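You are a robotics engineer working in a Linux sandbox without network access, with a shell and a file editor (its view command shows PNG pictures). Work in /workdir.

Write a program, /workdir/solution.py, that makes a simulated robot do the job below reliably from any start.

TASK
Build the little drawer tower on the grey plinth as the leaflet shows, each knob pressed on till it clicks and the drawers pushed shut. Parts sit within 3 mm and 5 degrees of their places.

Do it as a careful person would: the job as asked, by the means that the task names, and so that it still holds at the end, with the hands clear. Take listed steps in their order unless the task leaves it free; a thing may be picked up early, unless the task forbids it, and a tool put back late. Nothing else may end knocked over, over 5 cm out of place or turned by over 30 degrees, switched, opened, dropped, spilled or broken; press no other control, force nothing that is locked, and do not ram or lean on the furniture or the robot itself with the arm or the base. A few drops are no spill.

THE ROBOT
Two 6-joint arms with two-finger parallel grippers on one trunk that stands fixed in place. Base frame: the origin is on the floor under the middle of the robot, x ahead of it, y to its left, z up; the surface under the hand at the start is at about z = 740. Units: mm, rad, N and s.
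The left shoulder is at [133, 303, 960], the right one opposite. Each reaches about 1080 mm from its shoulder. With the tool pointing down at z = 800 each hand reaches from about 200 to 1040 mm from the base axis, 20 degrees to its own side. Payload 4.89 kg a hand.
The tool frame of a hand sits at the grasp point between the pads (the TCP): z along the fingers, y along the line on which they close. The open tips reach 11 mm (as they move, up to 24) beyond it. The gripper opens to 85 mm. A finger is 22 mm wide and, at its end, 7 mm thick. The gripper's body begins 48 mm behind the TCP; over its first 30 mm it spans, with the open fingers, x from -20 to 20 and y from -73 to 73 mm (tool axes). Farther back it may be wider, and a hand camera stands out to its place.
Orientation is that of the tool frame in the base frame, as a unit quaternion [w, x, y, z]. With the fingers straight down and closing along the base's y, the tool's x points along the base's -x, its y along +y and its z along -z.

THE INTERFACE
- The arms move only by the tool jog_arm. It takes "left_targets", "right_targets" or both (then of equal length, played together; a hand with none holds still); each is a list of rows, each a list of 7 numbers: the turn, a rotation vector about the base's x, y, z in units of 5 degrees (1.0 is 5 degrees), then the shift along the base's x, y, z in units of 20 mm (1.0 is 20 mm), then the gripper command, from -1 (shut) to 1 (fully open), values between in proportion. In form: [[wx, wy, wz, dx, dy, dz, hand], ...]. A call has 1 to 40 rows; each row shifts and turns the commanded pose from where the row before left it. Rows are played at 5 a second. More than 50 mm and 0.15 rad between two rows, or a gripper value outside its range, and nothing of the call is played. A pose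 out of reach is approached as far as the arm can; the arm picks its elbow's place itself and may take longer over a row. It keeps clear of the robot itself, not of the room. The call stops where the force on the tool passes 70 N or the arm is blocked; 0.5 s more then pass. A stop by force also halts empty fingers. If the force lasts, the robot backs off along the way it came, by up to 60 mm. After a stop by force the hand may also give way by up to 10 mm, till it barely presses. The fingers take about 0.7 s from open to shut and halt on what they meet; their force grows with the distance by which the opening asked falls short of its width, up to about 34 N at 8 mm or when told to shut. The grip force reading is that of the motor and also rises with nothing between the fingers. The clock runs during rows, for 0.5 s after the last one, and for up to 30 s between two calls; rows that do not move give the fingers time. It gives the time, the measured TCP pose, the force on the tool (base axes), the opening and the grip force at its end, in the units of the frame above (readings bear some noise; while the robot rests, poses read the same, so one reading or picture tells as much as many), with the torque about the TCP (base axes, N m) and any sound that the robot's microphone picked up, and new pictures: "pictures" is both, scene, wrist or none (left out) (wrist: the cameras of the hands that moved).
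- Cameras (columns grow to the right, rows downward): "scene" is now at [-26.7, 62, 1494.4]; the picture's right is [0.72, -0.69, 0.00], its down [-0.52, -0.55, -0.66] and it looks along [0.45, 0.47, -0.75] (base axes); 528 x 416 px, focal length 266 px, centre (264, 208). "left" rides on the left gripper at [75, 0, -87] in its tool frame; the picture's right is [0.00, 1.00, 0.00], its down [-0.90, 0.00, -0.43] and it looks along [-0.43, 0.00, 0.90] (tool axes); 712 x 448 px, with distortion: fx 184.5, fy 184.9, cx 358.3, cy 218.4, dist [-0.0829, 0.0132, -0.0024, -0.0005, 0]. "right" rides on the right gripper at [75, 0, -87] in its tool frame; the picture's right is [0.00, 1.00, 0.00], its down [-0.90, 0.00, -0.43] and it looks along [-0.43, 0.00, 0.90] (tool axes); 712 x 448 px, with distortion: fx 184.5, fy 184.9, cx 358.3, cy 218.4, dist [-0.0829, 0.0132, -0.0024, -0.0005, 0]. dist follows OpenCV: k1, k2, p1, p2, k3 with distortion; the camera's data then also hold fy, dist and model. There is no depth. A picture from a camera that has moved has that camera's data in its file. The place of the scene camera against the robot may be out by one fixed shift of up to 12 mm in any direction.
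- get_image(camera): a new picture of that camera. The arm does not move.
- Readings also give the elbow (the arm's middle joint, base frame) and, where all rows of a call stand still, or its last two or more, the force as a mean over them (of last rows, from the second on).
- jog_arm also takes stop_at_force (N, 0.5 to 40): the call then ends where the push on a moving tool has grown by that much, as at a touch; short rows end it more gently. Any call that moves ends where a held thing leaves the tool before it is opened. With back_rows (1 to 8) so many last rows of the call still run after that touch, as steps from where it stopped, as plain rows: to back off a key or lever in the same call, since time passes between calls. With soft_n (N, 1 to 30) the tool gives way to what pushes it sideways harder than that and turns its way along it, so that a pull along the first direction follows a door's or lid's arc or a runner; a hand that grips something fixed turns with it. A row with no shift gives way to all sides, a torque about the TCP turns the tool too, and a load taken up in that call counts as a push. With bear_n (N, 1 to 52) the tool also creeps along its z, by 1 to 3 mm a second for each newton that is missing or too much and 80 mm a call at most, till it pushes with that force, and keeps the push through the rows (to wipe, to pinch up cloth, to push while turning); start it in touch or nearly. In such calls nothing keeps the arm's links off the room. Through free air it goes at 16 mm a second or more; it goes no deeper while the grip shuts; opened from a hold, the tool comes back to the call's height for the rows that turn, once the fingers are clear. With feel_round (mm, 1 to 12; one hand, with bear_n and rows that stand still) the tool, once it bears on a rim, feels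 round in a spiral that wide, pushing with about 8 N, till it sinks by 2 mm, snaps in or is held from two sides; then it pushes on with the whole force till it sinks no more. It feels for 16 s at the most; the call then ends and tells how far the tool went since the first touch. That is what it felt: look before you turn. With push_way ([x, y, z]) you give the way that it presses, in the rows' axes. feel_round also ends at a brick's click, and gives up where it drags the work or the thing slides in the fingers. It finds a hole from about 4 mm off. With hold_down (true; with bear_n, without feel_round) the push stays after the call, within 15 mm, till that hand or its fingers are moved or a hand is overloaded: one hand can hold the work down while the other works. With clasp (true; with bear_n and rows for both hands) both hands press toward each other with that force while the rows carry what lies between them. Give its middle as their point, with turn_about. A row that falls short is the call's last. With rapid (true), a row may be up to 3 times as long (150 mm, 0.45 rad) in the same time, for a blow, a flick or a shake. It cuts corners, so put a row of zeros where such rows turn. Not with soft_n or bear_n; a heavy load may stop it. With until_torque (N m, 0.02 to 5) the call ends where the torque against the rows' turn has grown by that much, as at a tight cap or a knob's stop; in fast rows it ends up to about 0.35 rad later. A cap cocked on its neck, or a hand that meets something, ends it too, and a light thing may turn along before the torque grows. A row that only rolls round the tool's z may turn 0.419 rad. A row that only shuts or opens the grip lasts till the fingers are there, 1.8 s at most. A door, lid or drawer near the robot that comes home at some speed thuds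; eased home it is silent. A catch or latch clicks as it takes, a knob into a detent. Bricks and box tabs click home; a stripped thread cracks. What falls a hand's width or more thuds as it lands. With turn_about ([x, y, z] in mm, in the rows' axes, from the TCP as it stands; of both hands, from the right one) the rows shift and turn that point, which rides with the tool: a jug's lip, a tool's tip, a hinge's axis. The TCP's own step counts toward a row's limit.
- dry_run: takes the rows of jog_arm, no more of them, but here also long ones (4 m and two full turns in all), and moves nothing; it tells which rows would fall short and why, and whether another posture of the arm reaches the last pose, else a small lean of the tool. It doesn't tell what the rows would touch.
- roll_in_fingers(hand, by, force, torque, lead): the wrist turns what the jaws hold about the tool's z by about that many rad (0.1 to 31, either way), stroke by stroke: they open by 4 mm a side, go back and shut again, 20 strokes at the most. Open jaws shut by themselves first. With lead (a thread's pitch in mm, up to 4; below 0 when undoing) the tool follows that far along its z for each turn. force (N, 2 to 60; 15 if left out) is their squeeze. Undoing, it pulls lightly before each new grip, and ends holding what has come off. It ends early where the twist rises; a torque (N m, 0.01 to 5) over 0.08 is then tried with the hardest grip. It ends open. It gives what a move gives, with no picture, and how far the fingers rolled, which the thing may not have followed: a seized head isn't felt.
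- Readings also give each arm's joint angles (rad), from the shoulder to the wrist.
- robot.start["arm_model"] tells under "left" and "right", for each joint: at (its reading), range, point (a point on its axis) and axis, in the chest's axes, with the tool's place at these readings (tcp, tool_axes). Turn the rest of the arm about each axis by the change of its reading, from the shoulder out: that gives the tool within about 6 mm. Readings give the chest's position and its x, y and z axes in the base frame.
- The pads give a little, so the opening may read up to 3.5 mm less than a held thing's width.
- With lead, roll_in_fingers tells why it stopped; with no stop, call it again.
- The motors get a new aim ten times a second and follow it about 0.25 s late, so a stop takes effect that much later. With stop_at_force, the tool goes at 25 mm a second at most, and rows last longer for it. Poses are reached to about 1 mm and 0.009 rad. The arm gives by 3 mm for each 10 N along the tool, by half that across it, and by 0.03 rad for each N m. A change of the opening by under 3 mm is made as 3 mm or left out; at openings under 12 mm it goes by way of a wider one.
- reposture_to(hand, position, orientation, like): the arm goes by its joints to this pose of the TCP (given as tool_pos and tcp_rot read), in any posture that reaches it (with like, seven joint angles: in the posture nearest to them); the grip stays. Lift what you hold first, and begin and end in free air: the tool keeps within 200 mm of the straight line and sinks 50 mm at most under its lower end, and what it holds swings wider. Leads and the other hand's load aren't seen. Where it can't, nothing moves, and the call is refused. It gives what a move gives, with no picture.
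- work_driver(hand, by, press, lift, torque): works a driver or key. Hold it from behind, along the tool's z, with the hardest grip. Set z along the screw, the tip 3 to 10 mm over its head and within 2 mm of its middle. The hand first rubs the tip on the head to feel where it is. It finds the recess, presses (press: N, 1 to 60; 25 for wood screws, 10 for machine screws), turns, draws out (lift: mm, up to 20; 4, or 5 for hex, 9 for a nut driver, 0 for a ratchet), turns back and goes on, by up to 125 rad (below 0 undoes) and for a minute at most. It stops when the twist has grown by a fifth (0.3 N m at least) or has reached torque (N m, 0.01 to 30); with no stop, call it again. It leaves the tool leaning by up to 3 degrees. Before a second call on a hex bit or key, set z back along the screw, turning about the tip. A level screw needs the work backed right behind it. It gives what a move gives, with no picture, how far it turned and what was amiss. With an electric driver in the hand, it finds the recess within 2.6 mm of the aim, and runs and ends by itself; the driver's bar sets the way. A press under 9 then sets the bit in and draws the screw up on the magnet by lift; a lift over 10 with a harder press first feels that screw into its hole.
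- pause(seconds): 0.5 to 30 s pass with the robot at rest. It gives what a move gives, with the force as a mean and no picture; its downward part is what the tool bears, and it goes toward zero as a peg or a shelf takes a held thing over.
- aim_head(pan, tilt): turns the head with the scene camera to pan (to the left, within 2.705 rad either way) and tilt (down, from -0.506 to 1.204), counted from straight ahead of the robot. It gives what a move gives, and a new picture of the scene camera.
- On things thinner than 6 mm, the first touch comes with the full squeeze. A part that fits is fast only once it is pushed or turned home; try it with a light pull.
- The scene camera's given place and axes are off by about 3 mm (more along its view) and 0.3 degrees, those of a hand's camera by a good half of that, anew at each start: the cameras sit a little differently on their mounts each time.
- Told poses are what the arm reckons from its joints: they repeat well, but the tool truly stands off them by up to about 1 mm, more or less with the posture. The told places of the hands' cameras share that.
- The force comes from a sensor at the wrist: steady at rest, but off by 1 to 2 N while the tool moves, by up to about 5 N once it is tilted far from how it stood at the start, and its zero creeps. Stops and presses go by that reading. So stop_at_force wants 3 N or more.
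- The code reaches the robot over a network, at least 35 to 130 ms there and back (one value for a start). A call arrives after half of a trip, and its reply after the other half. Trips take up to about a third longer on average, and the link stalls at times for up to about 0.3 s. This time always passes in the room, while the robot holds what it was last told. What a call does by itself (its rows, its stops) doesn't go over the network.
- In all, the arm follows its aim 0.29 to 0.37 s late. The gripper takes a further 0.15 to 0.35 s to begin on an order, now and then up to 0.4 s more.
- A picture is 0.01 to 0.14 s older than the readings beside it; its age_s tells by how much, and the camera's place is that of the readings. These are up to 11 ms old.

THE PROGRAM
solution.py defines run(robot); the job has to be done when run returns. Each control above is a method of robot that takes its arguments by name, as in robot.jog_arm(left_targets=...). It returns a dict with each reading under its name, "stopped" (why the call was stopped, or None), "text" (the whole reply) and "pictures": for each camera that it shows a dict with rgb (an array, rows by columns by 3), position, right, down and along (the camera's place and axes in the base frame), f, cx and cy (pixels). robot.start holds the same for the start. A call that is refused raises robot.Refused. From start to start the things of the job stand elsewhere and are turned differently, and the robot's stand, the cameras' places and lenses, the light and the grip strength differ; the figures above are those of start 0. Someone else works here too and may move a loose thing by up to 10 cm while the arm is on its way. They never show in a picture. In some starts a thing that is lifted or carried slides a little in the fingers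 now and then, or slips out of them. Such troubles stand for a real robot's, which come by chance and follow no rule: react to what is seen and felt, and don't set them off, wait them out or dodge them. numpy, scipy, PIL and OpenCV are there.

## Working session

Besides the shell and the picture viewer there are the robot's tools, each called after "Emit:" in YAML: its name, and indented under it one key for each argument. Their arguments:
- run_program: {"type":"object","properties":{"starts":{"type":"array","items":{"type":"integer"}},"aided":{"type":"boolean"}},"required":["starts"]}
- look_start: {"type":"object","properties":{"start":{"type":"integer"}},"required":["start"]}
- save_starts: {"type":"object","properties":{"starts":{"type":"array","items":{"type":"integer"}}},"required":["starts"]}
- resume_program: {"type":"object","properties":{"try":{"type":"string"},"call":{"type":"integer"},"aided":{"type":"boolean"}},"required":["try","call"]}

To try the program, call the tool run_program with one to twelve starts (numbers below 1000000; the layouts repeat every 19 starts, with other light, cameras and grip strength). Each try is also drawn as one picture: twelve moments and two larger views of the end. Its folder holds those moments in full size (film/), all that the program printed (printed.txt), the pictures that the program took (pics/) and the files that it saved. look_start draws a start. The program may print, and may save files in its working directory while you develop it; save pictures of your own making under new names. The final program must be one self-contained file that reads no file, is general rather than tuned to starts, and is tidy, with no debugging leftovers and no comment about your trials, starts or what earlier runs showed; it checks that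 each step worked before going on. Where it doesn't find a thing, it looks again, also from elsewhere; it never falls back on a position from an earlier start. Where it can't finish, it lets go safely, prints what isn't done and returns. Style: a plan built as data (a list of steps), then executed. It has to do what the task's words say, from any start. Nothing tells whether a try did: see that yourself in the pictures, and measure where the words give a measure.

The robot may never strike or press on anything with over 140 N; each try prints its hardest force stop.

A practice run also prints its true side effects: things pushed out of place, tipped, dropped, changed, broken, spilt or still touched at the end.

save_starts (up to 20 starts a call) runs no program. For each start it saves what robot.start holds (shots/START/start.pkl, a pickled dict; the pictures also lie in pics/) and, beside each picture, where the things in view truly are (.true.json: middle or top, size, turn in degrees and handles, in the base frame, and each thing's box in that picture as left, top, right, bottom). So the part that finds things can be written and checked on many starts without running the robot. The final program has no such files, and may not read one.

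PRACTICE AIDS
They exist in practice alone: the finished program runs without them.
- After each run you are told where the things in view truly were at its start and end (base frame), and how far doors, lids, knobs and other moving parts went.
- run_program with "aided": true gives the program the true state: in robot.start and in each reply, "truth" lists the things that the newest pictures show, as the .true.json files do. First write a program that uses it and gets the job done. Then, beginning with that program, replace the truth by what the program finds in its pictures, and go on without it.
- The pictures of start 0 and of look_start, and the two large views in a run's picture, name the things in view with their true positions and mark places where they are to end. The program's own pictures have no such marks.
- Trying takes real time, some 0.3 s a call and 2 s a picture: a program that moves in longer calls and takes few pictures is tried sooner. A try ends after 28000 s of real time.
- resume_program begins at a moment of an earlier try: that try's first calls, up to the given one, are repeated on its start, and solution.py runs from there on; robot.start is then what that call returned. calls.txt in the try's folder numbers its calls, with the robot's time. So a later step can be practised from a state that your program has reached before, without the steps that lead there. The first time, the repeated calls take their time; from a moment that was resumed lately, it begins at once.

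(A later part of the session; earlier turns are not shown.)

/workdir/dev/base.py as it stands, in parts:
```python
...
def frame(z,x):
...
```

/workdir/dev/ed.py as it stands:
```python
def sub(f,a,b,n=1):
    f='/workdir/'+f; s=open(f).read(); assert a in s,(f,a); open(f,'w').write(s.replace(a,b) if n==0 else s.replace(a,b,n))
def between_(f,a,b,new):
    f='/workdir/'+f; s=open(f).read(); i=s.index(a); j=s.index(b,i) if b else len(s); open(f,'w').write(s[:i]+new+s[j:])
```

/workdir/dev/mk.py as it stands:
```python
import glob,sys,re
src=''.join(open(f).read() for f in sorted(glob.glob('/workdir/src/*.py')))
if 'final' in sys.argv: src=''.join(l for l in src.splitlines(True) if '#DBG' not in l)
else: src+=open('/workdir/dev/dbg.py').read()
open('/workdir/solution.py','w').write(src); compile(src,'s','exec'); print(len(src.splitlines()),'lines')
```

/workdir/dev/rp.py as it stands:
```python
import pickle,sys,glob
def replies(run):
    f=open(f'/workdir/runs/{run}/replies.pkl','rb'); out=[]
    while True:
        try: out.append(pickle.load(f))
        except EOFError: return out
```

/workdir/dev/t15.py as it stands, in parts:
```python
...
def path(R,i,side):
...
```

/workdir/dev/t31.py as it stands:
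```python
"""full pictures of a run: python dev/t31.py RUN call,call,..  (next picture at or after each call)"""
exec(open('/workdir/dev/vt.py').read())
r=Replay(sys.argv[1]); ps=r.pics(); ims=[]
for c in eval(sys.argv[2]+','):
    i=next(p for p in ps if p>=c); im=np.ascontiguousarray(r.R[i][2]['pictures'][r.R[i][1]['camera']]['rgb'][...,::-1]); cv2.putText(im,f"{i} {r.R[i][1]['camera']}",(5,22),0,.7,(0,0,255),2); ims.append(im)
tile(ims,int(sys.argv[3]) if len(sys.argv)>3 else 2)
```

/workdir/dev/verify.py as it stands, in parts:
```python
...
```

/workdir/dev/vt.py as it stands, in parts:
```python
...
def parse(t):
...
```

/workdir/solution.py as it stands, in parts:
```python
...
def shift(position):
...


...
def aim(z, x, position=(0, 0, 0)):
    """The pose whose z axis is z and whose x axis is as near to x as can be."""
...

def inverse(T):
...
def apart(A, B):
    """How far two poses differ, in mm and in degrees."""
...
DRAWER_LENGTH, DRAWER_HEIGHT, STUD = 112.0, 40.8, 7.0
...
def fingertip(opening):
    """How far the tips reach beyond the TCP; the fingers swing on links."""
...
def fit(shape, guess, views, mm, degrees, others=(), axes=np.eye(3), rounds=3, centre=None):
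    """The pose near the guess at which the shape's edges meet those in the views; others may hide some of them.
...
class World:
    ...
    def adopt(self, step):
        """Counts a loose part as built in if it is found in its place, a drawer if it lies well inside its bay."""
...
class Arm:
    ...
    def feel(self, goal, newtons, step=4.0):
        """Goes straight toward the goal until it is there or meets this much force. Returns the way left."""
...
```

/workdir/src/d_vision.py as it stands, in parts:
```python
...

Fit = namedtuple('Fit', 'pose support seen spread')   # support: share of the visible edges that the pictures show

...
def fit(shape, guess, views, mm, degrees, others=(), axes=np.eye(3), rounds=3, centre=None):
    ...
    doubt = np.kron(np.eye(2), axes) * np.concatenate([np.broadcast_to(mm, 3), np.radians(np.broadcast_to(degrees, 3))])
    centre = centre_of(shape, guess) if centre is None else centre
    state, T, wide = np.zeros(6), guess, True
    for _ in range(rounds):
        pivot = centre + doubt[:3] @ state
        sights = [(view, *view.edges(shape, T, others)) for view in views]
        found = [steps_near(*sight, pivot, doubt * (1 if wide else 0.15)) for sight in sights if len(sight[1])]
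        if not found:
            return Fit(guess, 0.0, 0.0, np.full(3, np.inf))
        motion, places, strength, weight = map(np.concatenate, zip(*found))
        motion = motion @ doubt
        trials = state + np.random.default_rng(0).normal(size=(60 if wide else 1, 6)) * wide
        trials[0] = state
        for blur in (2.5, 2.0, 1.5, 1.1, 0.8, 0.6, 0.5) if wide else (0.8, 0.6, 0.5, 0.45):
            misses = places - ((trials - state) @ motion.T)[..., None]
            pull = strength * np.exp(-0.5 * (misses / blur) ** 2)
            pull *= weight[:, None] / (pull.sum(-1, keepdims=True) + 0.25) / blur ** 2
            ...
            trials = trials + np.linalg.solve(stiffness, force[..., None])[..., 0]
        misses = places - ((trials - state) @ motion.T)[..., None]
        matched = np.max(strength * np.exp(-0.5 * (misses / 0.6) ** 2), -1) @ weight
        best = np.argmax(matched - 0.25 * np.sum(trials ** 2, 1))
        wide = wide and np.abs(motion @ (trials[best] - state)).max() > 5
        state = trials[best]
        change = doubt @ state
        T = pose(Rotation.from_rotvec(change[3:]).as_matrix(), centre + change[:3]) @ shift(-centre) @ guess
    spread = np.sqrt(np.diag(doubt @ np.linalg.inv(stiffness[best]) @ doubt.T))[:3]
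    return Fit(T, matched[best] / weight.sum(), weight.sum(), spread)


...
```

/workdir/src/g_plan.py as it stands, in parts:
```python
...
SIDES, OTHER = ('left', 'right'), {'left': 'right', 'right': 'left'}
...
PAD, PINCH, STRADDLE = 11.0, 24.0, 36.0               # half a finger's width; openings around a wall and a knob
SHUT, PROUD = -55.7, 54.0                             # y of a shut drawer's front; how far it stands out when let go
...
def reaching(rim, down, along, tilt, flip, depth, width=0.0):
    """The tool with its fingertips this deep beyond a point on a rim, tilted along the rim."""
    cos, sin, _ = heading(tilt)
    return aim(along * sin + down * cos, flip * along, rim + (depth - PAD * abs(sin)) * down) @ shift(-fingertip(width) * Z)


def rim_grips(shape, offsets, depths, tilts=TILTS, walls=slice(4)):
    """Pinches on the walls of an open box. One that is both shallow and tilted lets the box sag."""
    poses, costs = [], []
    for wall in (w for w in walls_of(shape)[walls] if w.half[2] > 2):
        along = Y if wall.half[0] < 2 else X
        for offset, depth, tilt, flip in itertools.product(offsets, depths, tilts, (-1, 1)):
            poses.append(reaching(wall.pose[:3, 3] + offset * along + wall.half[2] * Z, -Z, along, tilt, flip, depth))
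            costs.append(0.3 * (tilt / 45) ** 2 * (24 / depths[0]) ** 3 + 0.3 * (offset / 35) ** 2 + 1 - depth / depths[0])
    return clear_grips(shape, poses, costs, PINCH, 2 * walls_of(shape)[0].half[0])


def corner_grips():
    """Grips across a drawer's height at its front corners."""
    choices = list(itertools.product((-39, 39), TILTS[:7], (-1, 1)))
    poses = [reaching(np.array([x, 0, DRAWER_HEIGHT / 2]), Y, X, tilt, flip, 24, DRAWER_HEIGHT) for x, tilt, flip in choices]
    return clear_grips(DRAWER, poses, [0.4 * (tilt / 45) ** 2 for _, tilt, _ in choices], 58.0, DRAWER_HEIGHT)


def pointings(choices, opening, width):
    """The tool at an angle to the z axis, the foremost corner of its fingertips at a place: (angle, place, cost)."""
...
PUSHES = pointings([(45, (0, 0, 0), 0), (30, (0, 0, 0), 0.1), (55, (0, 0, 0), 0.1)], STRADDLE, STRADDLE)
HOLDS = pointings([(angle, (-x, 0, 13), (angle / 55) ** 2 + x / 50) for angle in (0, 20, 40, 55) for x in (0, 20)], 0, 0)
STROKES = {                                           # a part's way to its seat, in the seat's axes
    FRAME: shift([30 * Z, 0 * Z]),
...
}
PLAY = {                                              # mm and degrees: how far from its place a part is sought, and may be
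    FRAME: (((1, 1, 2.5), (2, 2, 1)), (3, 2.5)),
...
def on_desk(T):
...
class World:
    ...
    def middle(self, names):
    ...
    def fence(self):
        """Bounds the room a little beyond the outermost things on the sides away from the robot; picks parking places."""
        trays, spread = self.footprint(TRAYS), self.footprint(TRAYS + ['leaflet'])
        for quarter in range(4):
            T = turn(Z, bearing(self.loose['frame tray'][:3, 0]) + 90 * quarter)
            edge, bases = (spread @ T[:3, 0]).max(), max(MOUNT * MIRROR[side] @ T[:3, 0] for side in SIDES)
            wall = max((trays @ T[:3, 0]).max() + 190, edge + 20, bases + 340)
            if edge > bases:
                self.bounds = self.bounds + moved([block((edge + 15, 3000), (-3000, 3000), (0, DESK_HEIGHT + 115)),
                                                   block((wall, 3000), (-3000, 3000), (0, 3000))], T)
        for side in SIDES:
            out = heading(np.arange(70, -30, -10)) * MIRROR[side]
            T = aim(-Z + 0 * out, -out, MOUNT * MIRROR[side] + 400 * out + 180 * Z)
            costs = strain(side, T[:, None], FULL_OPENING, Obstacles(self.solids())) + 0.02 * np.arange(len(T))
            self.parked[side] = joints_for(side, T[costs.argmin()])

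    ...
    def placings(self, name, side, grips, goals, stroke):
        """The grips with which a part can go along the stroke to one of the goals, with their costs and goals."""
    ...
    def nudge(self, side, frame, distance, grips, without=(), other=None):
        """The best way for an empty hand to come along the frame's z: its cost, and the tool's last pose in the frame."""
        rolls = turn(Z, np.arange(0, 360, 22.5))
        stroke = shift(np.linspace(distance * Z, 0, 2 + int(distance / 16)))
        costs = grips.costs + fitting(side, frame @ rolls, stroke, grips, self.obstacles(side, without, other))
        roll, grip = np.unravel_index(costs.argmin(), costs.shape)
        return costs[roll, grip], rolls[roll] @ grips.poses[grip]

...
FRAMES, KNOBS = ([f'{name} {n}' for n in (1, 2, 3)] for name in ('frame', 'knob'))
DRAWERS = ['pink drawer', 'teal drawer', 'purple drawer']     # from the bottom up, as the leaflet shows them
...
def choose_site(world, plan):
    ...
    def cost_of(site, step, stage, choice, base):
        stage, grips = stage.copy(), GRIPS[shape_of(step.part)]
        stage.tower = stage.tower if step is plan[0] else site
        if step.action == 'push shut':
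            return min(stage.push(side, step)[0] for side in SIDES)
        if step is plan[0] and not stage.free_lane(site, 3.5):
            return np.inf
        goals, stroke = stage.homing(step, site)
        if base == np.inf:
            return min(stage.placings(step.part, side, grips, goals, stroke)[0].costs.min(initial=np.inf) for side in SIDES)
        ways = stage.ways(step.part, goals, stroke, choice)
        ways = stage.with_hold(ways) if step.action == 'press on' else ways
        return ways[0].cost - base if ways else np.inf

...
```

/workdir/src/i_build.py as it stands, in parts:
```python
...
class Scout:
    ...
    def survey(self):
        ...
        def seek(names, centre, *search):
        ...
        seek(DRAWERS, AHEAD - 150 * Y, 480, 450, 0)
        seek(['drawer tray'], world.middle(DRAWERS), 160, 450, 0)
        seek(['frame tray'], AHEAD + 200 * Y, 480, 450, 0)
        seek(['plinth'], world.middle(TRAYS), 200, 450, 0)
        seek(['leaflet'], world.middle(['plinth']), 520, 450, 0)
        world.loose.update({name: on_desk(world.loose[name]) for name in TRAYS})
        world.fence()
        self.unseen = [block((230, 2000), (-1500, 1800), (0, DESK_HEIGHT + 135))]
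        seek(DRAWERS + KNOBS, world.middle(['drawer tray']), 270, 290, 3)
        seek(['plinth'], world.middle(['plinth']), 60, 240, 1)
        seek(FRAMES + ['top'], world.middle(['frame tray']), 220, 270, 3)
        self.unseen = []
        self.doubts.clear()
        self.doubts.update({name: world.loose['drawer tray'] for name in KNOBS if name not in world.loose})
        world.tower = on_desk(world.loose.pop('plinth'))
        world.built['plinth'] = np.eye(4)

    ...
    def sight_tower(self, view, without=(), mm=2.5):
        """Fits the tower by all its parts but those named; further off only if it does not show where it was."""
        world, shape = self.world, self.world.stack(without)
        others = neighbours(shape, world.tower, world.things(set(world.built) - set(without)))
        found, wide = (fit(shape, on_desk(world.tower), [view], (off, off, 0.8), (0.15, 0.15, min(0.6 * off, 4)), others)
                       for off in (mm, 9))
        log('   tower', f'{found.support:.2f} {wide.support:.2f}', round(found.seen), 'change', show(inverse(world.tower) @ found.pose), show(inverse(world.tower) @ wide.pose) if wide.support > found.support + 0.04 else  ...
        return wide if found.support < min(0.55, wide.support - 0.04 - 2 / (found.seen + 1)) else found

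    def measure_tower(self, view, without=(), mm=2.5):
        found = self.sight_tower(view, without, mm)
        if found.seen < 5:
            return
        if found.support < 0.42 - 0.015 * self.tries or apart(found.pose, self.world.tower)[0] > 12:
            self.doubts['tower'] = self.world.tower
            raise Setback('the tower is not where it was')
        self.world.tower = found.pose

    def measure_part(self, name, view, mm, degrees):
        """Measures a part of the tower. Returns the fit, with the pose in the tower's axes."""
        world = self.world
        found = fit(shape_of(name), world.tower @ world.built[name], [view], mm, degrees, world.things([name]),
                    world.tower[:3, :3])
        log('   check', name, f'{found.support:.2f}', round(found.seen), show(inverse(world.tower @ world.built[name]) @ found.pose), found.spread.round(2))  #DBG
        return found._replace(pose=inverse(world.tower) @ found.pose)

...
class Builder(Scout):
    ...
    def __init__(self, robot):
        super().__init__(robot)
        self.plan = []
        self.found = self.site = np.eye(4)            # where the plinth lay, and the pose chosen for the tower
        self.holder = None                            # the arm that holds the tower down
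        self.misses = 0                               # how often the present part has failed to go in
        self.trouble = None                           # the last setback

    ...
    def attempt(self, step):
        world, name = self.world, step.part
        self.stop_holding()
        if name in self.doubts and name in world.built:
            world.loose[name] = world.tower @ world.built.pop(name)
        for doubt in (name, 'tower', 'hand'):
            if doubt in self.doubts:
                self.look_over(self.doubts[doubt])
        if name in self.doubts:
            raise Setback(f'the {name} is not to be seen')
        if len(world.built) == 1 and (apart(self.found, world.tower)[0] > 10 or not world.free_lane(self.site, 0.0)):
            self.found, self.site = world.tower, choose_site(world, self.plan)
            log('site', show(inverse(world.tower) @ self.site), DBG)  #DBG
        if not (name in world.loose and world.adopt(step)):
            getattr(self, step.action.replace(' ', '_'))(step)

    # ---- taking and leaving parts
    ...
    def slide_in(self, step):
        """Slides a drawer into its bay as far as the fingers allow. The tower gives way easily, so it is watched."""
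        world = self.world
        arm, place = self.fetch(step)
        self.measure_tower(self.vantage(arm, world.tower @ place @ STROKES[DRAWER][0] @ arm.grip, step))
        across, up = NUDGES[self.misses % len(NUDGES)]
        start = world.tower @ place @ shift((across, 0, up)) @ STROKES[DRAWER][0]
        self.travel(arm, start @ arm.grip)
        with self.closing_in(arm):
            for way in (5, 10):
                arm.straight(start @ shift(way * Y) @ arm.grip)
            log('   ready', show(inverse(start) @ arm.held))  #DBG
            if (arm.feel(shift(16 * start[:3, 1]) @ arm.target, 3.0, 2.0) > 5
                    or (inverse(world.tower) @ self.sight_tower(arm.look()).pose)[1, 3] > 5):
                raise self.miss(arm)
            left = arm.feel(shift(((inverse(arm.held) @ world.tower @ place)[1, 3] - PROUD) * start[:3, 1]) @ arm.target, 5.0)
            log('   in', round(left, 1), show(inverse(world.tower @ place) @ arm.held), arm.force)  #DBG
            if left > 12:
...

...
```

```bash
cd /workdir/dev; python - <<'E'
from ed import *
B,G='src/i_build.py','src/g_plan.py'
sub(B,"""        seek(DRAWERS + KNOBS, world.middle(['drawer tray']), 270, 290, 3)
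""","""        seek(DRAWERS, world.middle(['drawer tray']), 270, 290, 3)
        seek(KNOBS, world.middle(['drawer tray']), 190, 260, 0)
""")
sub(B,"if found.support < 0.42 - 0.015 * self.tries or apart(found.pose, self.world.tower)","if found.support < 0.4 - 0.01 * self.tries or apart(found.pose, self.world.tower)")
sub(G,"""    return aim(along * sin + down * cos, flip * along, rim + (depth - PAD * abs(sin)) * down) @ shift(-fingertip(width) * Z)
""","""    tips = aim(along * sin + down * cos, flip * along, rim + (depth - PAD * abs(sin)) * down)
    return tips @ shift(-fingertip(width) * Z)
""")
sub(G,"""            costs.append(0.3 * (tilt / 45) ** 2 * (24 / depths[0]) ** 3 + 0.3 * (offset / 35) ** 2 + 1 - depth / depths[0])
""","""            sag = (tilt / 45) ** 2 * (24 / depths[0]) ** 3 + (offset / 35) ** 2
            costs.append(0.3 * sag + 1 - depth / depths[0])
""")
sub(G,"""    poses = [reaching(np.array([x, 0, DRAWER_HEIGHT / 2]), Y, X, tilt, flip, 24, DRAWER_HEIGHT) for x, tilt, flip in choices]
""","""    poses = [reaching(x * X + DRAWER_HEIGHT / 2 * Z, Y, X, tilt, flip, 24, DRAWER_HEIGHT) for x, tilt, flip in choices]
""")
sub(G,"""HOLDS = pointings([(angle, (-x, 0, 13), (angle / 55) ** 2 + x / 50) for angle in (0, 20, 40, 55) for x in (0, 20)], 0, 0)
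""","""HOLDS = pointings([(tilt, (-x, 0, 13), (tilt / 55) ** 2 + x / 50) for tilt in (0, 20, 40, 55) for x in (0, 20)], 0, 0)
""")
sub(G,"# mm and degrees: how far from its place a part is sought, and may be","# mm and degrees: how far off a part is sought, and may be")
sub(G,"Bounds the room a little beyond the outermost things on the sides away from the robot; picks parking places.","Bounds the room a little beyond the things on the sides away from the robot; picks parking places.")
sub(G,"The best way for an empty hand to come along the frame's z: its cost, and the tool's last pose in the frame.","The best way for an empty hand to come along the frame's z: its cost, and its last pose in the frame.")
sub(G,"""            return min(stage.placings(step.part, side, grips, goals, stroke)[0].costs.min(initial=np.inf) for side in SIDES)
""","""            placings = (stage.placings(step.part, side, grips, goals, stroke)[0] for side in SIDES)
            return min(each.costs.min(initial=np.inf) for each in placings)
""")
sub(B,"""        found, wide = (fit(shape, on_desk(world.tower), [view], (off, off, 0.8), (0.15, 0.15, min(0.6 * off, 4)), others)
                       for off in (mm, 9))
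""","""        guess = on_desk(world.tower)
        found, wide = (fit(shape, guess, [view], (off, off, 0.8), (0.15, 0.15, min(0.6 * off, 4)), others)
                       for off in (mm, 9))
""")
sub(B,"""            left = arm.feel(shift(((inverse(arm.held) @ world.tower @ place)[1, 3] - PROUD) * start[:3, 1]) @ arm.target, 5.0)
""","""            to_go = (inverse(arm.held) @ world.tower @ place)[1, 3] - PROUD
            left = arm.feel(shift(to_go * start[:3, 1]) @ arm.target, 5.0)
""")
E
cd ..; python dev/mk.py final; awk 'length>120' solution.py; cat > dev/unused.py <<'E'
import ast,re,collections
src=open('/workdir/solution.py').read(); t=ast.parse(src)
loads=collections.Counter(n.id for n in ast.walk(t) if isinstance(n,ast.Name) and isinstance(n.ctx,ast.Load))
attrs=collections.Counter(n.attr for n in ast.walk(t) if isinstance(n,ast.Attribute) and isinstance(n.ctx,ast.Load))
for n in ast.walk(t):
    if isinstance(n,(ast.FunctionDef,ast.ClassDef)) and not loads[n.name] and not attrs[n.name] and not n.name.startswith('__'): print('unused def',n.name)
    if isinstance(n,ast.Attribute) and isinstance(n.ctx,ast.Store) and not attrs[n.attr]: print('unused attr',n.attr)
    if isinstance(n,(ast.Import,ast.ImportFrom)):
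        for a in n.names:
            if not loads[a.asname or a.name]: print('unused import',a.name)
    if isinstance(n,ast.FunctionDef):
        l={m.id for m in ast.walk(n) if isinstance(m,ast.Name) and isinstance(m.ctx,ast.Load)}
        s={m.id for m in ast.walk(n) if isinstance(m,ast.Name) and isinstance(m.ctx,ast.Store)}|{a.arg for a in n.args.args}
        u=s-l-{'_','self'}
        if u: print('unused in',n.name,u)
for n in t.body:
    if isinstance(n,ast.Assign):
        for m in ast.walk(n):
            if isinstance(m,ast.Name) and isinstance(m.ctx,ast.Store) and not loads[m.id] and m.id!='_': print('unused global',m.id)
for m in re.finditer(r"namedtuple\('(\w+)', '(.*?)'\)",src):
    for f in m[2].split():
        if not attrs[f]: print('unused field',m[1],f)
E
python dev/unused.py
```

```text
2037 lines
unused def run
unused in evidence {'layer'}
unused def slide_in
unused def push_shut
unused def press_on
unused field Fit spread
```

```bash
cd /workdir/dev; python - <<'E'
from ed import *
B,V='src/i_build.py','src/d_vision.py'
sub(V,"Fit = namedtuple('Fit', 'pose support seen spread')   # support","Fit = namedtuple('Fit', 'pose support seen')          # support")
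sub(V,"return Fit(guess, 0.0, 0.0, np.full(3, np.inf))","return Fit(guess, 0.0, 0.0)")
sub(V,"""    spread = np.sqrt(np.diag(doubt @ np.linalg.inv(stiffness[best]) @ doubt.T))[:3]
""","")
sub(V,"weight.sum(), spread)","weight.sum())")
sub(B,", found.spread.round(2))",")")
sub(B,"""        if not (name in world.loose and world.adopt(step)):
            getattr(self, step.action.replace(' ', '_'))(step)
""","""        if not (name in world.loose and world.adopt(step)):
            self.actions[step.action](step)
""")
sub(B,"""        self.plan = []
""","""        self.plan = []
        self.actions = {'stack': self.stack, 'slide in': self.slide_in, 'push shut': self.push_shut,
                        'press on': self.press_on}
""")
E
cd ..; grep -n spread src/*.py | cut -c1-100; python dev/mk.py; OMP_NUM_THREADS=1 python -c "exec(open('solution.py').read().split('# ---- development only')[0]); print('ok')"
```

```text
src/f_room.py:141:    for count, spread, stride in ((80, 60.0, np.inf), (400, 160.0, 400.0)):      #
src/f_room.py:143:        q = start + share * (end - start) + CHANCE.normal(size=(count, 6)) * sprea
src/f_room.py:144:        raised = joints_for(side, shift(CHANCE.uniform(0, 150 + spread, (count, 1)
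src/g_plan.py:165:        trays, spread = self.footprint(TRAYS), self.footprint(TRAYS + ['leaflet'])
src/g_plan.py:168:            edge, bases = (spread @ T[:3, 0]).max(), max(MOUNT * MIRROR[side] @ T[
2106 lines
ok
```

Emit:
run_program:
  starts: [67,69,70,74,75,57,61,66]
  aided: true

```text
start 67: the program ran to its end; ended at 659 s after 299 calls; force stops 0; side effects: none; picture: runs/027_start67/film.png
truly, at the start (base frame, mm): grey plinth middle [799.0, 64.0, 748.0], turned -126.0 degrees; tower frame middle [851.0, 265.0, 770.0], turned -135.0 degrees; little pink drawer middle [666.0, -72.0, 803.0], turned -144.0 degrees; tower frame middle [958.0, 373.0, 770.0], turned -135.0 degrees; little teal drawer middle [715.0, -141.0, 803.0], turned -144.0 degrees; tower frame middle [958.0, 158.0, 770.0], turned -135.0 degrees; little purple drawer middle [616.0, -3.0, 803.0], turned -144.0 degrees; tower top middle [1066.0, 265.0, 757.0], turned -135.0 degrees; drawer knob middle [539.0, -76.0, 752.0], turned 36.0 degrees; drawer knob middle [513.0, -213.0, 748.0], turned 33.0 degrees; drawer knob middle [610.0, -144.0, 752.0], turned 118.0 degrees; drawer tray middle [633.0, -95.0, 745.0], turned -144.0 degrees
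truly, at the end (base frame, mm): grey plinth middle [802.0, 64.0, 748.0], turned -125.0 degrees; tower frame middle [803.0, 63.0, 822.0], turned -125.0 degrees; little pink drawer middle [800.0, 66.0, 773.0], turned -125.0 degrees; tower frame middle [803.0, 63.0, 868.0], turned -125.0 degrees; little teal drawer middle [800.0, 66.0, 819.0], turned -125.0 degrees; tower frame middle [803.0, 64.0, 776.0], turned -125.0 degrees; little purple drawer middle [800.0, 65.0, 865.0], turned -125.0 degrees; tower top middle [803.0, 63.0, 901.0], turned -125.0 degrees; drawer knob middle [748.0, 101.0, 865.0], turned -125.0 degrees; drawer knob middle [749.0, 103.0, 773.0], turned 55.0 degrees; drawer knob middle [748.0, 102.0, 819.0], turned 55.0 degrees

start 69: the program ran to its end; ended at 1117 s after 433 calls; force stops 0; side effects: none; picture: runs/027_start69/film.png
truly, at the start (base frame, mm): grey plinth middle [868.0, 97.0, 748.0], turned -28.0 degrees; tower frame middle [877.0, 364.0, 770.0], turned -137.0 degrees; little pink drawer middle [676.0, 17.0, 803.0], turned -136.0 degrees; tower frame middle [989.0, 467.0, 770.0], turned -137.0 degrees; little teal drawer middle [735.0, -44.0, 803.0], turned -136.0 degrees; tower frame middle [979.0, 252.0, 770.0], turned -137.0 degrees; little purple drawer middle [618.0, 79.0, 803.0], turned -136.0 degrees; tower top middle [1091.0, 355.0, 757.0], turned -137.0 degrees; drawer knob middle [552.0, -4.0, 752.0], turned 44.0 degrees; drawer knob middle [620.0, -33.0, 752.0], turned 89.0 degrees; drawer knob middle [612.0, -117.0, 753.0], turned 153.0 degrees; drawer tray middle [647.0, -10.0, 745.0], turned -136.0 degrees; leaflet middle [1042.0, -211.0, 873.0], turned -138.0 degrees; frame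 tray middle [984.0, 360.0, 745.0], turned -137.0 degrees
truly, at the end (base frame, mm): grey plinth middle [873.0, 101.0, 748.0], turned -40.0 degrees; tower frame middle [874.0, 101.0, 822.0], turned -40.0 degrees; little pink drawer middle [870.0, 99.0, 773.0], turned -39.0 degrees; tower frame middle [874.0, 102.0, 868.0], turned -40.0 degrees; little teal drawer middle [871.0, 99.0, 819.0], turned -40.0 degrees; tower frame middle [873.0, 101.0, 776.0], turned -40.0 degrees; little purple drawer middle [872.0, 99.0, 865.0], turned -40.0 degrees; tower top middle [873.0, 101.0, 901.0], turned 140.0 degrees; drawer knob middle [830.0, 50.0, 773.0], turned 141.0 degrees; drawer knob middle [831.0, 50.0, 819.0], turned 140.0 degrees; drawer knob middle [894.0, 66.0, 911.0], turned 82.0 degrees
Not done: press on the knob 3, as there is no place to look from.

start 70: the program ran to its end; ended at 761 s after 317 calls; force stops 0; side effects: none; picture: runs/027_start70/film.png
truly, at the start (base frame, mm): grey plinth middle [814.0, 69.0, 748.0], turned 62.0 degrees; tower frame middle [890.0, 267.0, 770.0], turned -134.0 degrees; little pink drawer middle [654.0, -15.0, 803.0], turned -132.0 degrees; tower frame middle [997.0, 375.0, 770.0], turned -134.0 degrees; little teal drawer middle [803.0, -139.0, 799.0], turned 35.0 degrees; tower frame middle [999.0, 160.0, 770.0], turned -134.0 degrees; little purple drawer middle [590.0, 42.0, 803.0], turned -132.0 degrees; tower top middle [1105.0, 269.0, 757.0], turned -134.0 degrees; drawer knob middle [531.0, -46.0, 752.0], turned 48.0 degrees; drawer knob middle [517.0, -156.0, 748.0], turned 88.0 degrees; drawer knob middle [567.0, -201.0, 748.0], turned -92.0 degrees; drawer tray middle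 [627.0, -45.0, 745.0], turned -132.0 degrees; frame tray middle [998.0, 268.0, 745.0], turned -134.0 degrees
truly, at the end (base frame, mm): grey plinth middle [821.0, 63.0, 748.0], turned 39.0 degrees; tower frame middle [822.0, 63.0, 776.0], turned -141.0 degrees; little pink drawer middle [820.0, 66.0, 773.0], turned -141.0 degrees; tower frame middle [822.0, 63.0, 868.0], turned -141.0 degrees; little teal drawer middle [819.0, 66.0, 819.0], turned -141.0 degrees; tower frame middle [822.0, 63.0, 822.0], turned -141.0 degrees; little purple drawer middle [819.0, 66.0, 865.0], turned -142.0 degrees; tower top middle [822.0, 63.0, 901.0], turned -141.0 degrees; drawer knob middle [780.0, 115.0, 865.0], turned -142.0 degrees; drawer knob middle [781.0, 115.0, 773.0], turned 39.0 degrees; drawer knob middle [780.0, 115.0, 819.0], turned -141.0 degrees

start 74: the program ran to its end; ended at 714 s after 318 calls; force stops 0; side effects: none; picture: runs/027_start74/film.png
truly, at the start (base frame, mm): grey plinth middle [790.0, 111.0, 748.0], turned -22.0 degrees; tower frame middle [886.0, 300.0, 770.0], turned -135.0 degrees; little pink drawer middle [669.0, -28.0, 803.0], turned -134.0 degrees; tower frame middle [994.0, 408.0, 770.0], turned -135.0 degrees; little teal drawer middle [730.0, -87.0, 803.0], turned -134.0 degrees; tower frame middle [994.0, 193.0, 770.0], turned -135.0 degrees; little purple drawer middle [608.0, 31.0, 803.0], turned -134.0 degrees; tower top middle [1101.0, 300.0, 757.0], turned -135.0 degrees; drawer knob middle [545.0, -54.0, 752.0], turned 46.0 degrees; drawer knob middle [601.0, -136.0, 752.0], turned -37.0 degrees; drawer knob middle [649.0, -119.0, 752.0], turned 143.0 degrees; drawer tray middle [641.0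, -57.0, 745.0], turned -134.0 degrees; leaflet middle [989.0, -258.0, 873.0], turned -128.0 degrees
truly, at the end (base frame, mm): grey plinth middle [793.0, 122.0, 748.0], turned 0.0 degrees; tower frame middle [793.0, 123.0, 776.0], turned 0.0 degrees; little pink drawer middle [792.0, 119.0, 773.0], turned 0.0 degrees; tower frame middle [793.0, 123.0, 868.0], turned 0.0 degrees; little teal drawer middle [793.0, 119.0, 819.0], turned 0.0 degrees; tower frame middle [793.0, 123.0, 822.0], turned 0.0 degrees; little purple drawer middle [792.0, 120.0, 865.0], turned 0.0 degrees; tower top middle [793.0, 123.0, 901.0], turned 180.0 degrees

start 75: the program ran to its end; ended at 731 s after 311 calls; force stops 0; side effects: none; picture: runs/027_start75/film.png
truly, at the start (base frame, mm): grey plinth middle [845.0, 77.0, 748.0], turned -136.0 degrees; tower frame middle [891.0, 309.0, 770.0], turned -137.0 degrees; little pink drawer middle [654.0, -32.0, 803.0], turned -134.0 degrees; tower frame middle [1003.0, 413.0, 770.0], turned -137.0 degrees; little teal drawer middle [763.0, -197.0, 799.0], turned -148.0 degrees; tower frame middle [995.0, 198.0, 770.0], turned -137.0 degrees; little purple drawer middle [592.0, 27.0, 803.0], turned -134.0 degrees; tower top middle [1106.0, 301.0, 757.0], turned -137.0 degrees; drawer knob middle [530.0, -59.0, 752.0], turned 46.0 degrees; drawer knob middle [674.0, -135.0, 752.0], turned -147.0 degrees; drawer knob middle [646.0, -162.0, 752.0], turned -143.0 degrees; drawer tray middle [626.0, -61.0, 745.0], turned -134.0 degrees
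truly, at the end (base frame, mm): grey plinth middle [850.0, 74.0, 748.0], turned -135.0 degrees; tower frame middle [850.0, 74.0, 776.0], turned -135.0 degrees; little pink drawer middle [847.0, 76.0, 773.0], turned -135.0 degrees; tower frame middle [850.0, 73.0, 868.0], turned -135.0 degrees; little teal drawer middle [848.0, 76.0, 819.0], turned -135.0 degrees; tower frame middle [850.0, 73.0, 822.0], turned -135.0 degrees; little purple drawer middle [847.0, 75.0, 865.0], turned -135.0 degrees; tower top middle [850.0, 73.0, 901.0], turned -135.0 degrees; drawer knob middle [803.0, 121.0, 819.0], turned 45.0 degrees; drawer knob middle [802.0, 119.0, 865.0], turned 45.0 degrees; drawer knob middle [803.0, 120.0, 773.0], turned 45.0 degrees

start 57: the program ran to its end; ended at 789 s after 341 calls; force stops 0; side effects: none; picture: runs/027_start57/film.png
truly, at the start (base frame, mm): grey plinth middle [540.0, 586.0, 748.0], turned 32.0 degrees; tower frame middle [357.0, 790.0, 770.0], turned -95.0 degrees; little pink drawer middle [467.0, 392.0, 803.0], turned -98.0 degrees; tower frame middle [371.0, 941.0, 770.0], turned -95.0 degrees; little teal drawer middle [551.0, 381.0, 803.0], turned -98.0 degrees; tower frame middle [509.0, 776.0, 770.0], turned -95.0 degrees; little purple drawer middle [383.0, 404.0, 803.0], turned -98.0 degrees; tower top middle [523.0, 927.0, 757.0], turned -95.0 degrees; drawer knob middle [383.0, 298.0, 752.0], turned 82.0 degrees; drawer knob middle [479.0, 253.0, 752.0], turned -51.0 degrees; drawer knob middle [463.0, 311.0, 752.0], turned 75.0 degrees; frame tray middle [440.0, 858.0, 745.0], turned -95.0 degrees
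truly, at the end (base frame, mm): grey plinth middle [543.0, 557.0, 748.0], turned 8.0 degrees; tower frame middle [543.0, 557.0, 822.0], turned 8.0 degrees; little pink drawer middle [543.0, 553.0, 773.0], turned 8.0 degrees; tower frame middle [543.0, 557.0, 868.0], turned 8.0 degrees; little teal drawer middle [543.0, 554.0, 819.0], turned 8.0 degrees; tower frame middle [543.0, 557.0, 776.0], turned 8.0 degrees; little purple drawer middle [542.0, 553.0, 865.0], turned 8.0 degrees; tower top middle [543.0, 557.0, 901.0], turned -172.0 degrees

start 61: the program ran to its end; ended at 729 s after 329 calls; force stops 0; side effects: none; picture: runs/027_start61/film.png
truly, at the start (base frame, mm): grey plinth middle [479.0, 545.0, 748.0], turned 61.0 degrees; tower frame middle [443.0, 743.0, 770.0], turned -90.0 degrees; little pink drawer middle [490.0, 342.0, 803.0], turned -78.0 degrees; tower frame middle [443.0, 895.0, 770.0], turned -90.0 degrees; little teal drawer middle [573.0, 361.0, 803.0], turned -78.0 degrees; tower frame middle [595.0, 743.0, 770.0], turned -90.0 degrees; little purple drawer middle [407.0, 324.0, 803.0], turned -78.0 degrees; tower top middle [595.0, 895.0, 757.0], turned -90.0 degrees; drawer knob middle [444.0, 225.0, 752.0], turned 102.0 degrees; drawer knob middle [507.0, 263.0, 752.0], turned -62.0 degrees; drawer knob middle [539.0, 217.0, 752.0], turned 82.0 degrees; drawer tray middle [499.0, 303.0, 745.0], turned -78.0 degrees; leaflet middle [821.0, 576.0, 873.0], turned -93.0 degrees
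truly, at the end (base frame, mm): grey plinth middle [495.0, 495.0, 748.0], turned 34.0 degrees; tower frame middle [495.0, 495.0, 822.0], turned -146.0 degrees; little pink drawer middle [493.0, 498.0, 773.0], turned -146.0 degrees; tower frame middle [496.0, 494.0, 868.0], turned -146.0 degrees; little teal drawer middle [493.0, 498.0, 819.0], turned -146.0 degrees; tower frame middle [495.0, 495.0, 776.0], turned -146.0 degrees; little purple drawer middle [493.0, 497.0, 865.0], turned -146.0 degrees; tower top middle [496.0, 494.0, 901.0], turned 34.0 degrees; drawer knob middle [457.0, 550.0, 773.0], turned 34.0 degrees; drawer knob middle [458.0, 550.0, 819.0], turned -146.0 degrees; drawer knob middle [458.0, 549.0, 865.0], turned 34.0 degrees

start 66: the program ran to its end; ended at 701 s after 302 calls; force stops 0; side effects: none; picture: runs/027_start66/film.png
truly, at the start (base frame, mm): grey plinth middle [587.0, 512.0, 748.0], turned 138.0 degrees; tower frame middle [422.0, 728.0, 770.0], turned -92.0 degrees; little pink drawer middle [490.0, 335.0, 803.0], turned -90.0 degrees; tower frame middle [428.0, 880.0, 770.0], turned -92.0 degrees; little teal drawer middle [659.0, 228.0, 799.0], turned -99.0 degrees; tower frame middle [574.0, 722.0, 770.0], turned -92.0 degrees; little purple drawer middle [405.0, 335.0, 803.0], turned -90.0 degrees; tower top middle [580.0, 873.0, 757.0], turned -92.0 degrees; drawer knob middle [420.0, 230.0, 752.0], turned 90.0 degrees; drawer knob middle [543.0, 152.0, 748.0], turned -16.0 degrees; drawer knob middle [525.0, 209.0, 752.0], turned -54.0 degrees; frame tray middle [501.0, 801.0, 745.0], turned -92.0 degrees; drawer tray middle [490.0, 295.0, 745.0], turned -90.0 degrees
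truly, at the end (base frame, mm): grey plinth middle [545.0, 504.0, 748.0], turned 164.0 degrees; tower frame middle [545.0, 503.0, 822.0], turned 164.0 degrees; little pink drawer middle [545.0, 507.0, 773.0], turned 164.0 degrees; tower frame middle [545.0, 503.0, 868.0], turned 164.0 degrees; little teal drawer middle [547.0, 506.0, 819.0], turned 164.0 degrees; tower frame middle [545.0, 503.0, 776.0], turned 164.0 degrees; little purple drawer middle [545.0, 506.0, 865.0], turned 165.0 degrees; tower top middle [545.0, 503.0, 901.0], turned 164.0 degrees; drawer knob middle [564.0, 567.0, 819.0], turned -16.0 degrees; drawer knob middle [562.0, 568.0, 773.0], turned -16.0 degrees; drawer knob middle [562.0, 567.0, 865.0], turned 165.0 degrees
```

```bash
cd /workdir; OMP_NUM_THREADS=1 python dev/verify.py '027_*'; grep -n "SETBACK" runs/027_*/log.txt | cut -c6-120
```

```text
027_start57 fr[0,0,776] fr[0,0,822] fr[0,0,868] fr[-5,-10,895] fr[-6,-11,938] kn[0,-67,773] kn[-1,-66,819] kn[-1,-66,865] kn[-3,-56,956] pi[-1,-4,773] pu[-2,-4,865] te[0,-3,819] to[0,0,901]
027_start61 fr[0,0,776] fr[0,0,822] fr[0,1,868] fr[6,-18,895] kn[1,-67,773] kn[0,-66,819] kn[0,-65,865] kn[2,10,954] pi[0,-4,773] pu[1,-3,865] te[0,-4,819] to[0,1,901]
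027_start66 fr[0,0,776] fr[0,0,822] fr[0,0,868] fr[0,-9,895] kn[2,-67,773] kn[-1,-67,819] kn[1,-66,865] kn[-1,-51,955] pi[1,-4,773] pu[1,-3,865] te[-1,-3,819] to[0,0,901]
027_start67 fr[0,0,776] fr[1,1,822] fr[1,1,868] fr[2,-2,895] kn[-1,-67,773] kn[0,-67,819] kn[1,-66,865] kn[2,5,955] pi[0,-4,773] pu[1,-3,865] te[0,-4,819] to[1,1,901]
027_start69 fr[0,0,776] fr[1,1,822] fr[0,1,868] fr[-1,-6,895] kn[0,-67,773] kn[1,-66,819] kn[-56,-106,864] kn[39,-13,911] pi[-1,-3,773] pu[1,-2,865] te[0,-3,819] to[0,0,901]
027_start70 fr[0,0,776] fr[0,0,822] fr[0,0,868] fr[2,-10,894] kn[-1,-66,773] kn[0,-67,819] kn[0,-67,865] kn[2,4,956] pi[0,-4,773] pu[0,-4,865] te[0,-4,819] to[0,0,901]
027_start74 fr[0,0,776] fr[0,0,822] fr[0,0,868] fr[-3,-10,895] kn[-1,-67,773] kn[0,-67,819] kn[-1,-67,865] kn[-1,3,954] pi[-1,-4,773] pu[-1,-3,865] te[0,-4,819] to[0,0,901]
027_start75 fr[0,0,776] fr[1,1,822] fr[1,1,868] fr[2,-5,895] kn[1,-66,773] kn[0,-66,819] kn[2,-66,865] kn[0,6,954] pi[1,-4,773] pu[1,-3,865] te[0,-3,819] to[1,1,901]
027_start57/log.txt:94:SETBACK 105 the frame 3 is not in its place
027_start57/log.txt:172:SETBACK 196 the pink drawer did not go into its place
027_start57/log.txt:204:SETBACK 231 the purple drawer did not go into its place
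027_start57/log.txt:289:SETBACK 330 the teal drawer is not shut
027_start61/log.txt:116:SETBACK 121 the teal drawer did not go into its place
027_start61/log.txt:137:SETBACK 139 the teal drawer is not shut
027_start61/log.txt:162:SETBACK 163 the pink drawer did not go into its place
027_start61/log.txt:174:SETBACK 173 the pink drawer did not go into its place
027_start61/log.txt:182:SETBACK 181 the pink drawer did not go into its place
027_start61/log.txt:238:SETBACK 234 the knob 1 is not where it was
027_start66/log.txt:87:SETBACK 92 the fingers did not get hold of the top
027_start66/log.txt:130:SETBACK 142 the teal drawer is not shut
027_start66/log.txt:135:SETBACK 148 the teal drawer is not shut
027_start66/log.txt:253:SETBACK 292 the teal drawer is not shut
027_start67/log.txt:160:SETBACK 176 the purple drawer did not go into its place
027_start67/log.txt:167:SETBACK 184 the purple drawer did not go into its place
027_start67/log.txt:254:SETBACK 291 the pink drawer is not shut
027_start69/log.txt:95:SETBACK 99 the top does not lie right in the fingers
027_start69/log.txt:128:SETBACK 141 the teal drawer did not go into its place
027_start69/log.txt:148:SETBACK 159 the teal drawer is not shut
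027_start69/log.txt:253:SETBACK 282 the knob 3 slipped out of the fingers
027_start69/log.txt:256:SETBACK 308 the knob 3 is not to be seen
027_start69/log.txt:259:SETBACK 337 the knob 3 is not to be seen
027_start69/log.txt:264:SETBACK 363 there is no way to bring the knob 3 to the tower
027_start69/log.txt:272:SETBACK 395 the fingers did not get hold of the knob 3
027_start69/log.txt:276:SETBACK 419 there is no way to bring the knob 3 to the tower
027_start69/log.txt:277:SETBACK 419 there is no place to look from
027_start69/log.txt:278:SETBACK 419 there is no place to look from
027_start69/log.txt:279:SETBACK 419 there is no place to look from
027_start69/log.txt:280:SETBACK 419 there is no place to look from
027_start69/log.txt:281:SETBACK 419 there is no place to look from
027_start69/log.txt:282:SETBACK 419 there is no place to look from
027_start69/log.txt:283:SETBACK 419 there is no place to look from
027_start69/log.txt:284:SETBACK 419 there is no place to look from
027_start70/log.txt:124:SETBACK 143 the pink drawer is not shut
027_start70/log.txt:225:SETBACK 267 the fingers did not get hold of the knob 3
027_start70/log.txt:251:SETBACK 302 the pink drawer is not shut
027_start70/log.txt:257:SETBACK 307 the pink drawer is not shut
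027_start74/log.txt:111:SETBACK 123 the teal drawer did not go into its place
027_start74/log.txt:168:SETBACK 185 the purple drawer did not go into its place
027_start74/log.txt:175:SETBACK 193 the purple drawer did not go into its place
027_start74/log.txt:223:SETBACK 247 the tower is not where it was
027_start74/log.txt:253:SETBACK 281 the tower is not where it was
027_start74/log.txt:282:SETBACK 309 the pink drawer is not shut
027_start75/log.txt:138:SETBACK 160 there is no free way for the right hand
027_start75/log.txt:140:SETBACK 160 there is no free way for the right hand
027_start75/log.txt:142:SETBACK 160 there is no free way for the right hand
027_start75/log.txt:144:SETBACK 160 there is no free way for the right hand
027_start75/log.txt:175:SETBACK 195 the purple drawer did not go into its place
027_start75/log.txt:182:SETBACK 203 the purple drawer did not go into its place
```

```bash
cd /workdir; n=$(grep -n "STEP press on knob 3" runs/027_start69/log.txt | cut -d: -f1); sed -n "$n,\$p" runs/027_start69/log.txt | cut -c1-210 | head -120
```

```text
STEP press on knob 3 2 purple drawer # 271
  take knob 3 right 4.38 grip (-9.4 0.0 27.5|166.3 0.0 68.9) # 273
   sharpen knob 3 0.58 7 change (-0.5 -0.3 0.6|-0.0 0.0 -0.0) [true off [-0.6 -0.7 -1.3] yaw -153.0]
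   width 20.8 at (0.4 -0.1 0.1|-0.2 0.1 0.3)
   in hand knob 3 0.84 [0.85, 0.85, 0.85] 4 off (-0.3 0.0 -0.0|0.0 -0.0 -0.0) w 20.8
   in hand knob 3 0.83 [0.85, 0.84, 0.85] 4 off (-0.4 -0.0 -0.1|-0.0 -0.0 0.0) w 20.8
   vantage -0.78 [  0. 110.  90.   0.] # 281
      #282 stopped in row 20 (right hand): the held thing left the tool; the commanded pose is now the measured one | heard: thud
SETBACK 282 the knob 3 slipped out of the fingers
   find tower 0.45 0.45 (-0.2 -1.3 -0.6|-0.6 -0.1 -0.2) (-0.1 -1.3 -0.6|-0.6 -0.1 -0.2)
  refound knob 3 NO
SETBACK 308 the knob 3 is not to be seen
   find tower 0.51 0.51 (0.0 0.7 0.2|-0.2 -0.2 -0.1) (0.0 0.7 0.2|-0.2 -0.2 -0.2)
  refound knob 3 NO
SETBACK 337 the knob 3 is not to be seen
   find tower 0.51 0.51 (-0.5 1.1 -0.0|0.0 0.0 0.1) (-0.5 1.1 -0.0|0.0 0.0 0.1)
   found knob 3 0.38 [783. 368. 747.] [ 0.02  0.03 -1.  ]
  refound knob 3 (782.6 368.4 754.7|178.2 -0.7 1.9) [true off [-47.3 318.1 -26.3] yaw -141.4]
  stopover None
SETBACK 363 there is no way to bring the knob 3 to the tower
   found knob 3 0.4 [990. 559. 747.] [ 0.04 -0.04  1.  ]
  refound knob 3 (990.1 558.4 739.1|-2.0 -2.5 -0.3) [true off [  95.7  492.7 -163.9] yaw -82.2]
   find tower 0.51 0.52 (-0.0 -0.8 0.3|-0.1 -0.0 0.0) (-0.0 -0.8 0.3|-0.1 -0.0 0.0)
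  take knob 3 left 8.56 grip (-9.4 0.0 27.5|0.0 135.0 0.0) # 387
   sharpen knob 3 0.41 10 change (-1.0 -2.2 -1.5|-0.6 -0.3 -0.0) [true off [  94.7  490.5 -165.3] yaw -82.2]
      #391 stopped in row 8 (left hand): force's li | 
   width 6.8 at (-2.3 0.8 -3.1|-0.7 -0.2 -0.8)
SETBACK 395 the fingers did not get hold of the knob 3
   found knob 3 0.38 [1278.  318.  755.] [-0.07 -0.04  1.  ]
  refound knob 3 (1277.2 317.5 747.5|-2.2 3.8 0.1) [true off [ 383.8  251.8 -155.5] yaw -81.9]
  stopover None
SETBACK 419 there is no way to bring the knob 3 to the tower
SETBACK 419 there is no place to look from
SETBACK 419 there is no place to look from
SETBACK 419 there is no place to look from
SETBACK 419 there is no place to look from
SETBACK 419 there is no place to look from
SETBACK 419 there is no place to look from
SETBACK 419 there is no place to look from
SETBACK 419 there is no place to look from
STEP push shut teal drawer 1 teal drawer # 419
   find tower 0.47 0.48 (-0.0 -0.1 -0.1|-0.2 -0.0 -0.1) (-0.1 -0.1 -0.1|-0.2 0.0 -0.1)
   vantage -0.55 [-110.   55.    0.    0.] # 425
   tower 0.58 0.57 166 change (0.5 0.4 0.1|-0.1 -0.0 0.2)  [true off [ 0.7 -0.4 -0.4] yaw 0.3]
   check teal drawer 0.75 21 (-0.2 -2.2 -0.0|0.0 0.2 -0.1)
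STEP push shut pink drawer 0 pink drawer # 427
   vantage -0.55 [-110.   55.    0.    0.] # 427
   tower 0.64 0.64 115 change (-0.9 -0.5 0.2|-0.0 0.2 0.7)  [true off [-0.3 -0.3 -0.2] yaw 1.1]
   check pink drawer 0.82 21 (0.0 -0.9 0.2|-0.2 0.0 -0.3)
STEP push shut purple drawer 2 purple drawer # 429
   vantage -0.71 [  0. 110.  90.   0.] # 429
   tower 0.55 0.55 206 change (0.0 1.1 -0.6|0.1 0.1 -1.1)  [true off [ 0.4  0.6 -0.8] yaw -0.1]
   check purple drawer 0.76 24 (0.5 -1.8 0.2|-0.2 -0.1 0.1)
calls 433 cpu 226
```

```bash
cd /workdir; OMP_NUM_THREADS=1 python - <<'E'
import sys; sys.path.insert(0,'/workdir/dev')
from rp import replies
R=replies('027_start69'); last=None
for i in range(278,434):
    n,kw,r=R[i]
    ks=[(tuple(t['centre']),t.get('size'),t.get('yaw')) for t in r.get('truth') or [] if 'knob' in t['name'] and t['centre'][2]>830]
    if ks and ks!=last: print(i,n,ks); last=ks
print(R[282][2]['right_tool_pos'],R[282][2]['right_tcp_rot'])
E
OMP_NUM_THREADS=1 python dev/t31.py 027_start69 283,286,288,290,296,300
```

```text
282 jog_arm [((894.0, 66.0, 911.0), [21.0, 21.0, 17.0], 85.0)]
283 jog_arm [((894.0, 66.0, 911.0), [21.0, 21.0, 17.0], 82.0)]
[862.0, 92.7, 965.3] [0.417, -0.456, 0.786, -0.006]
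```

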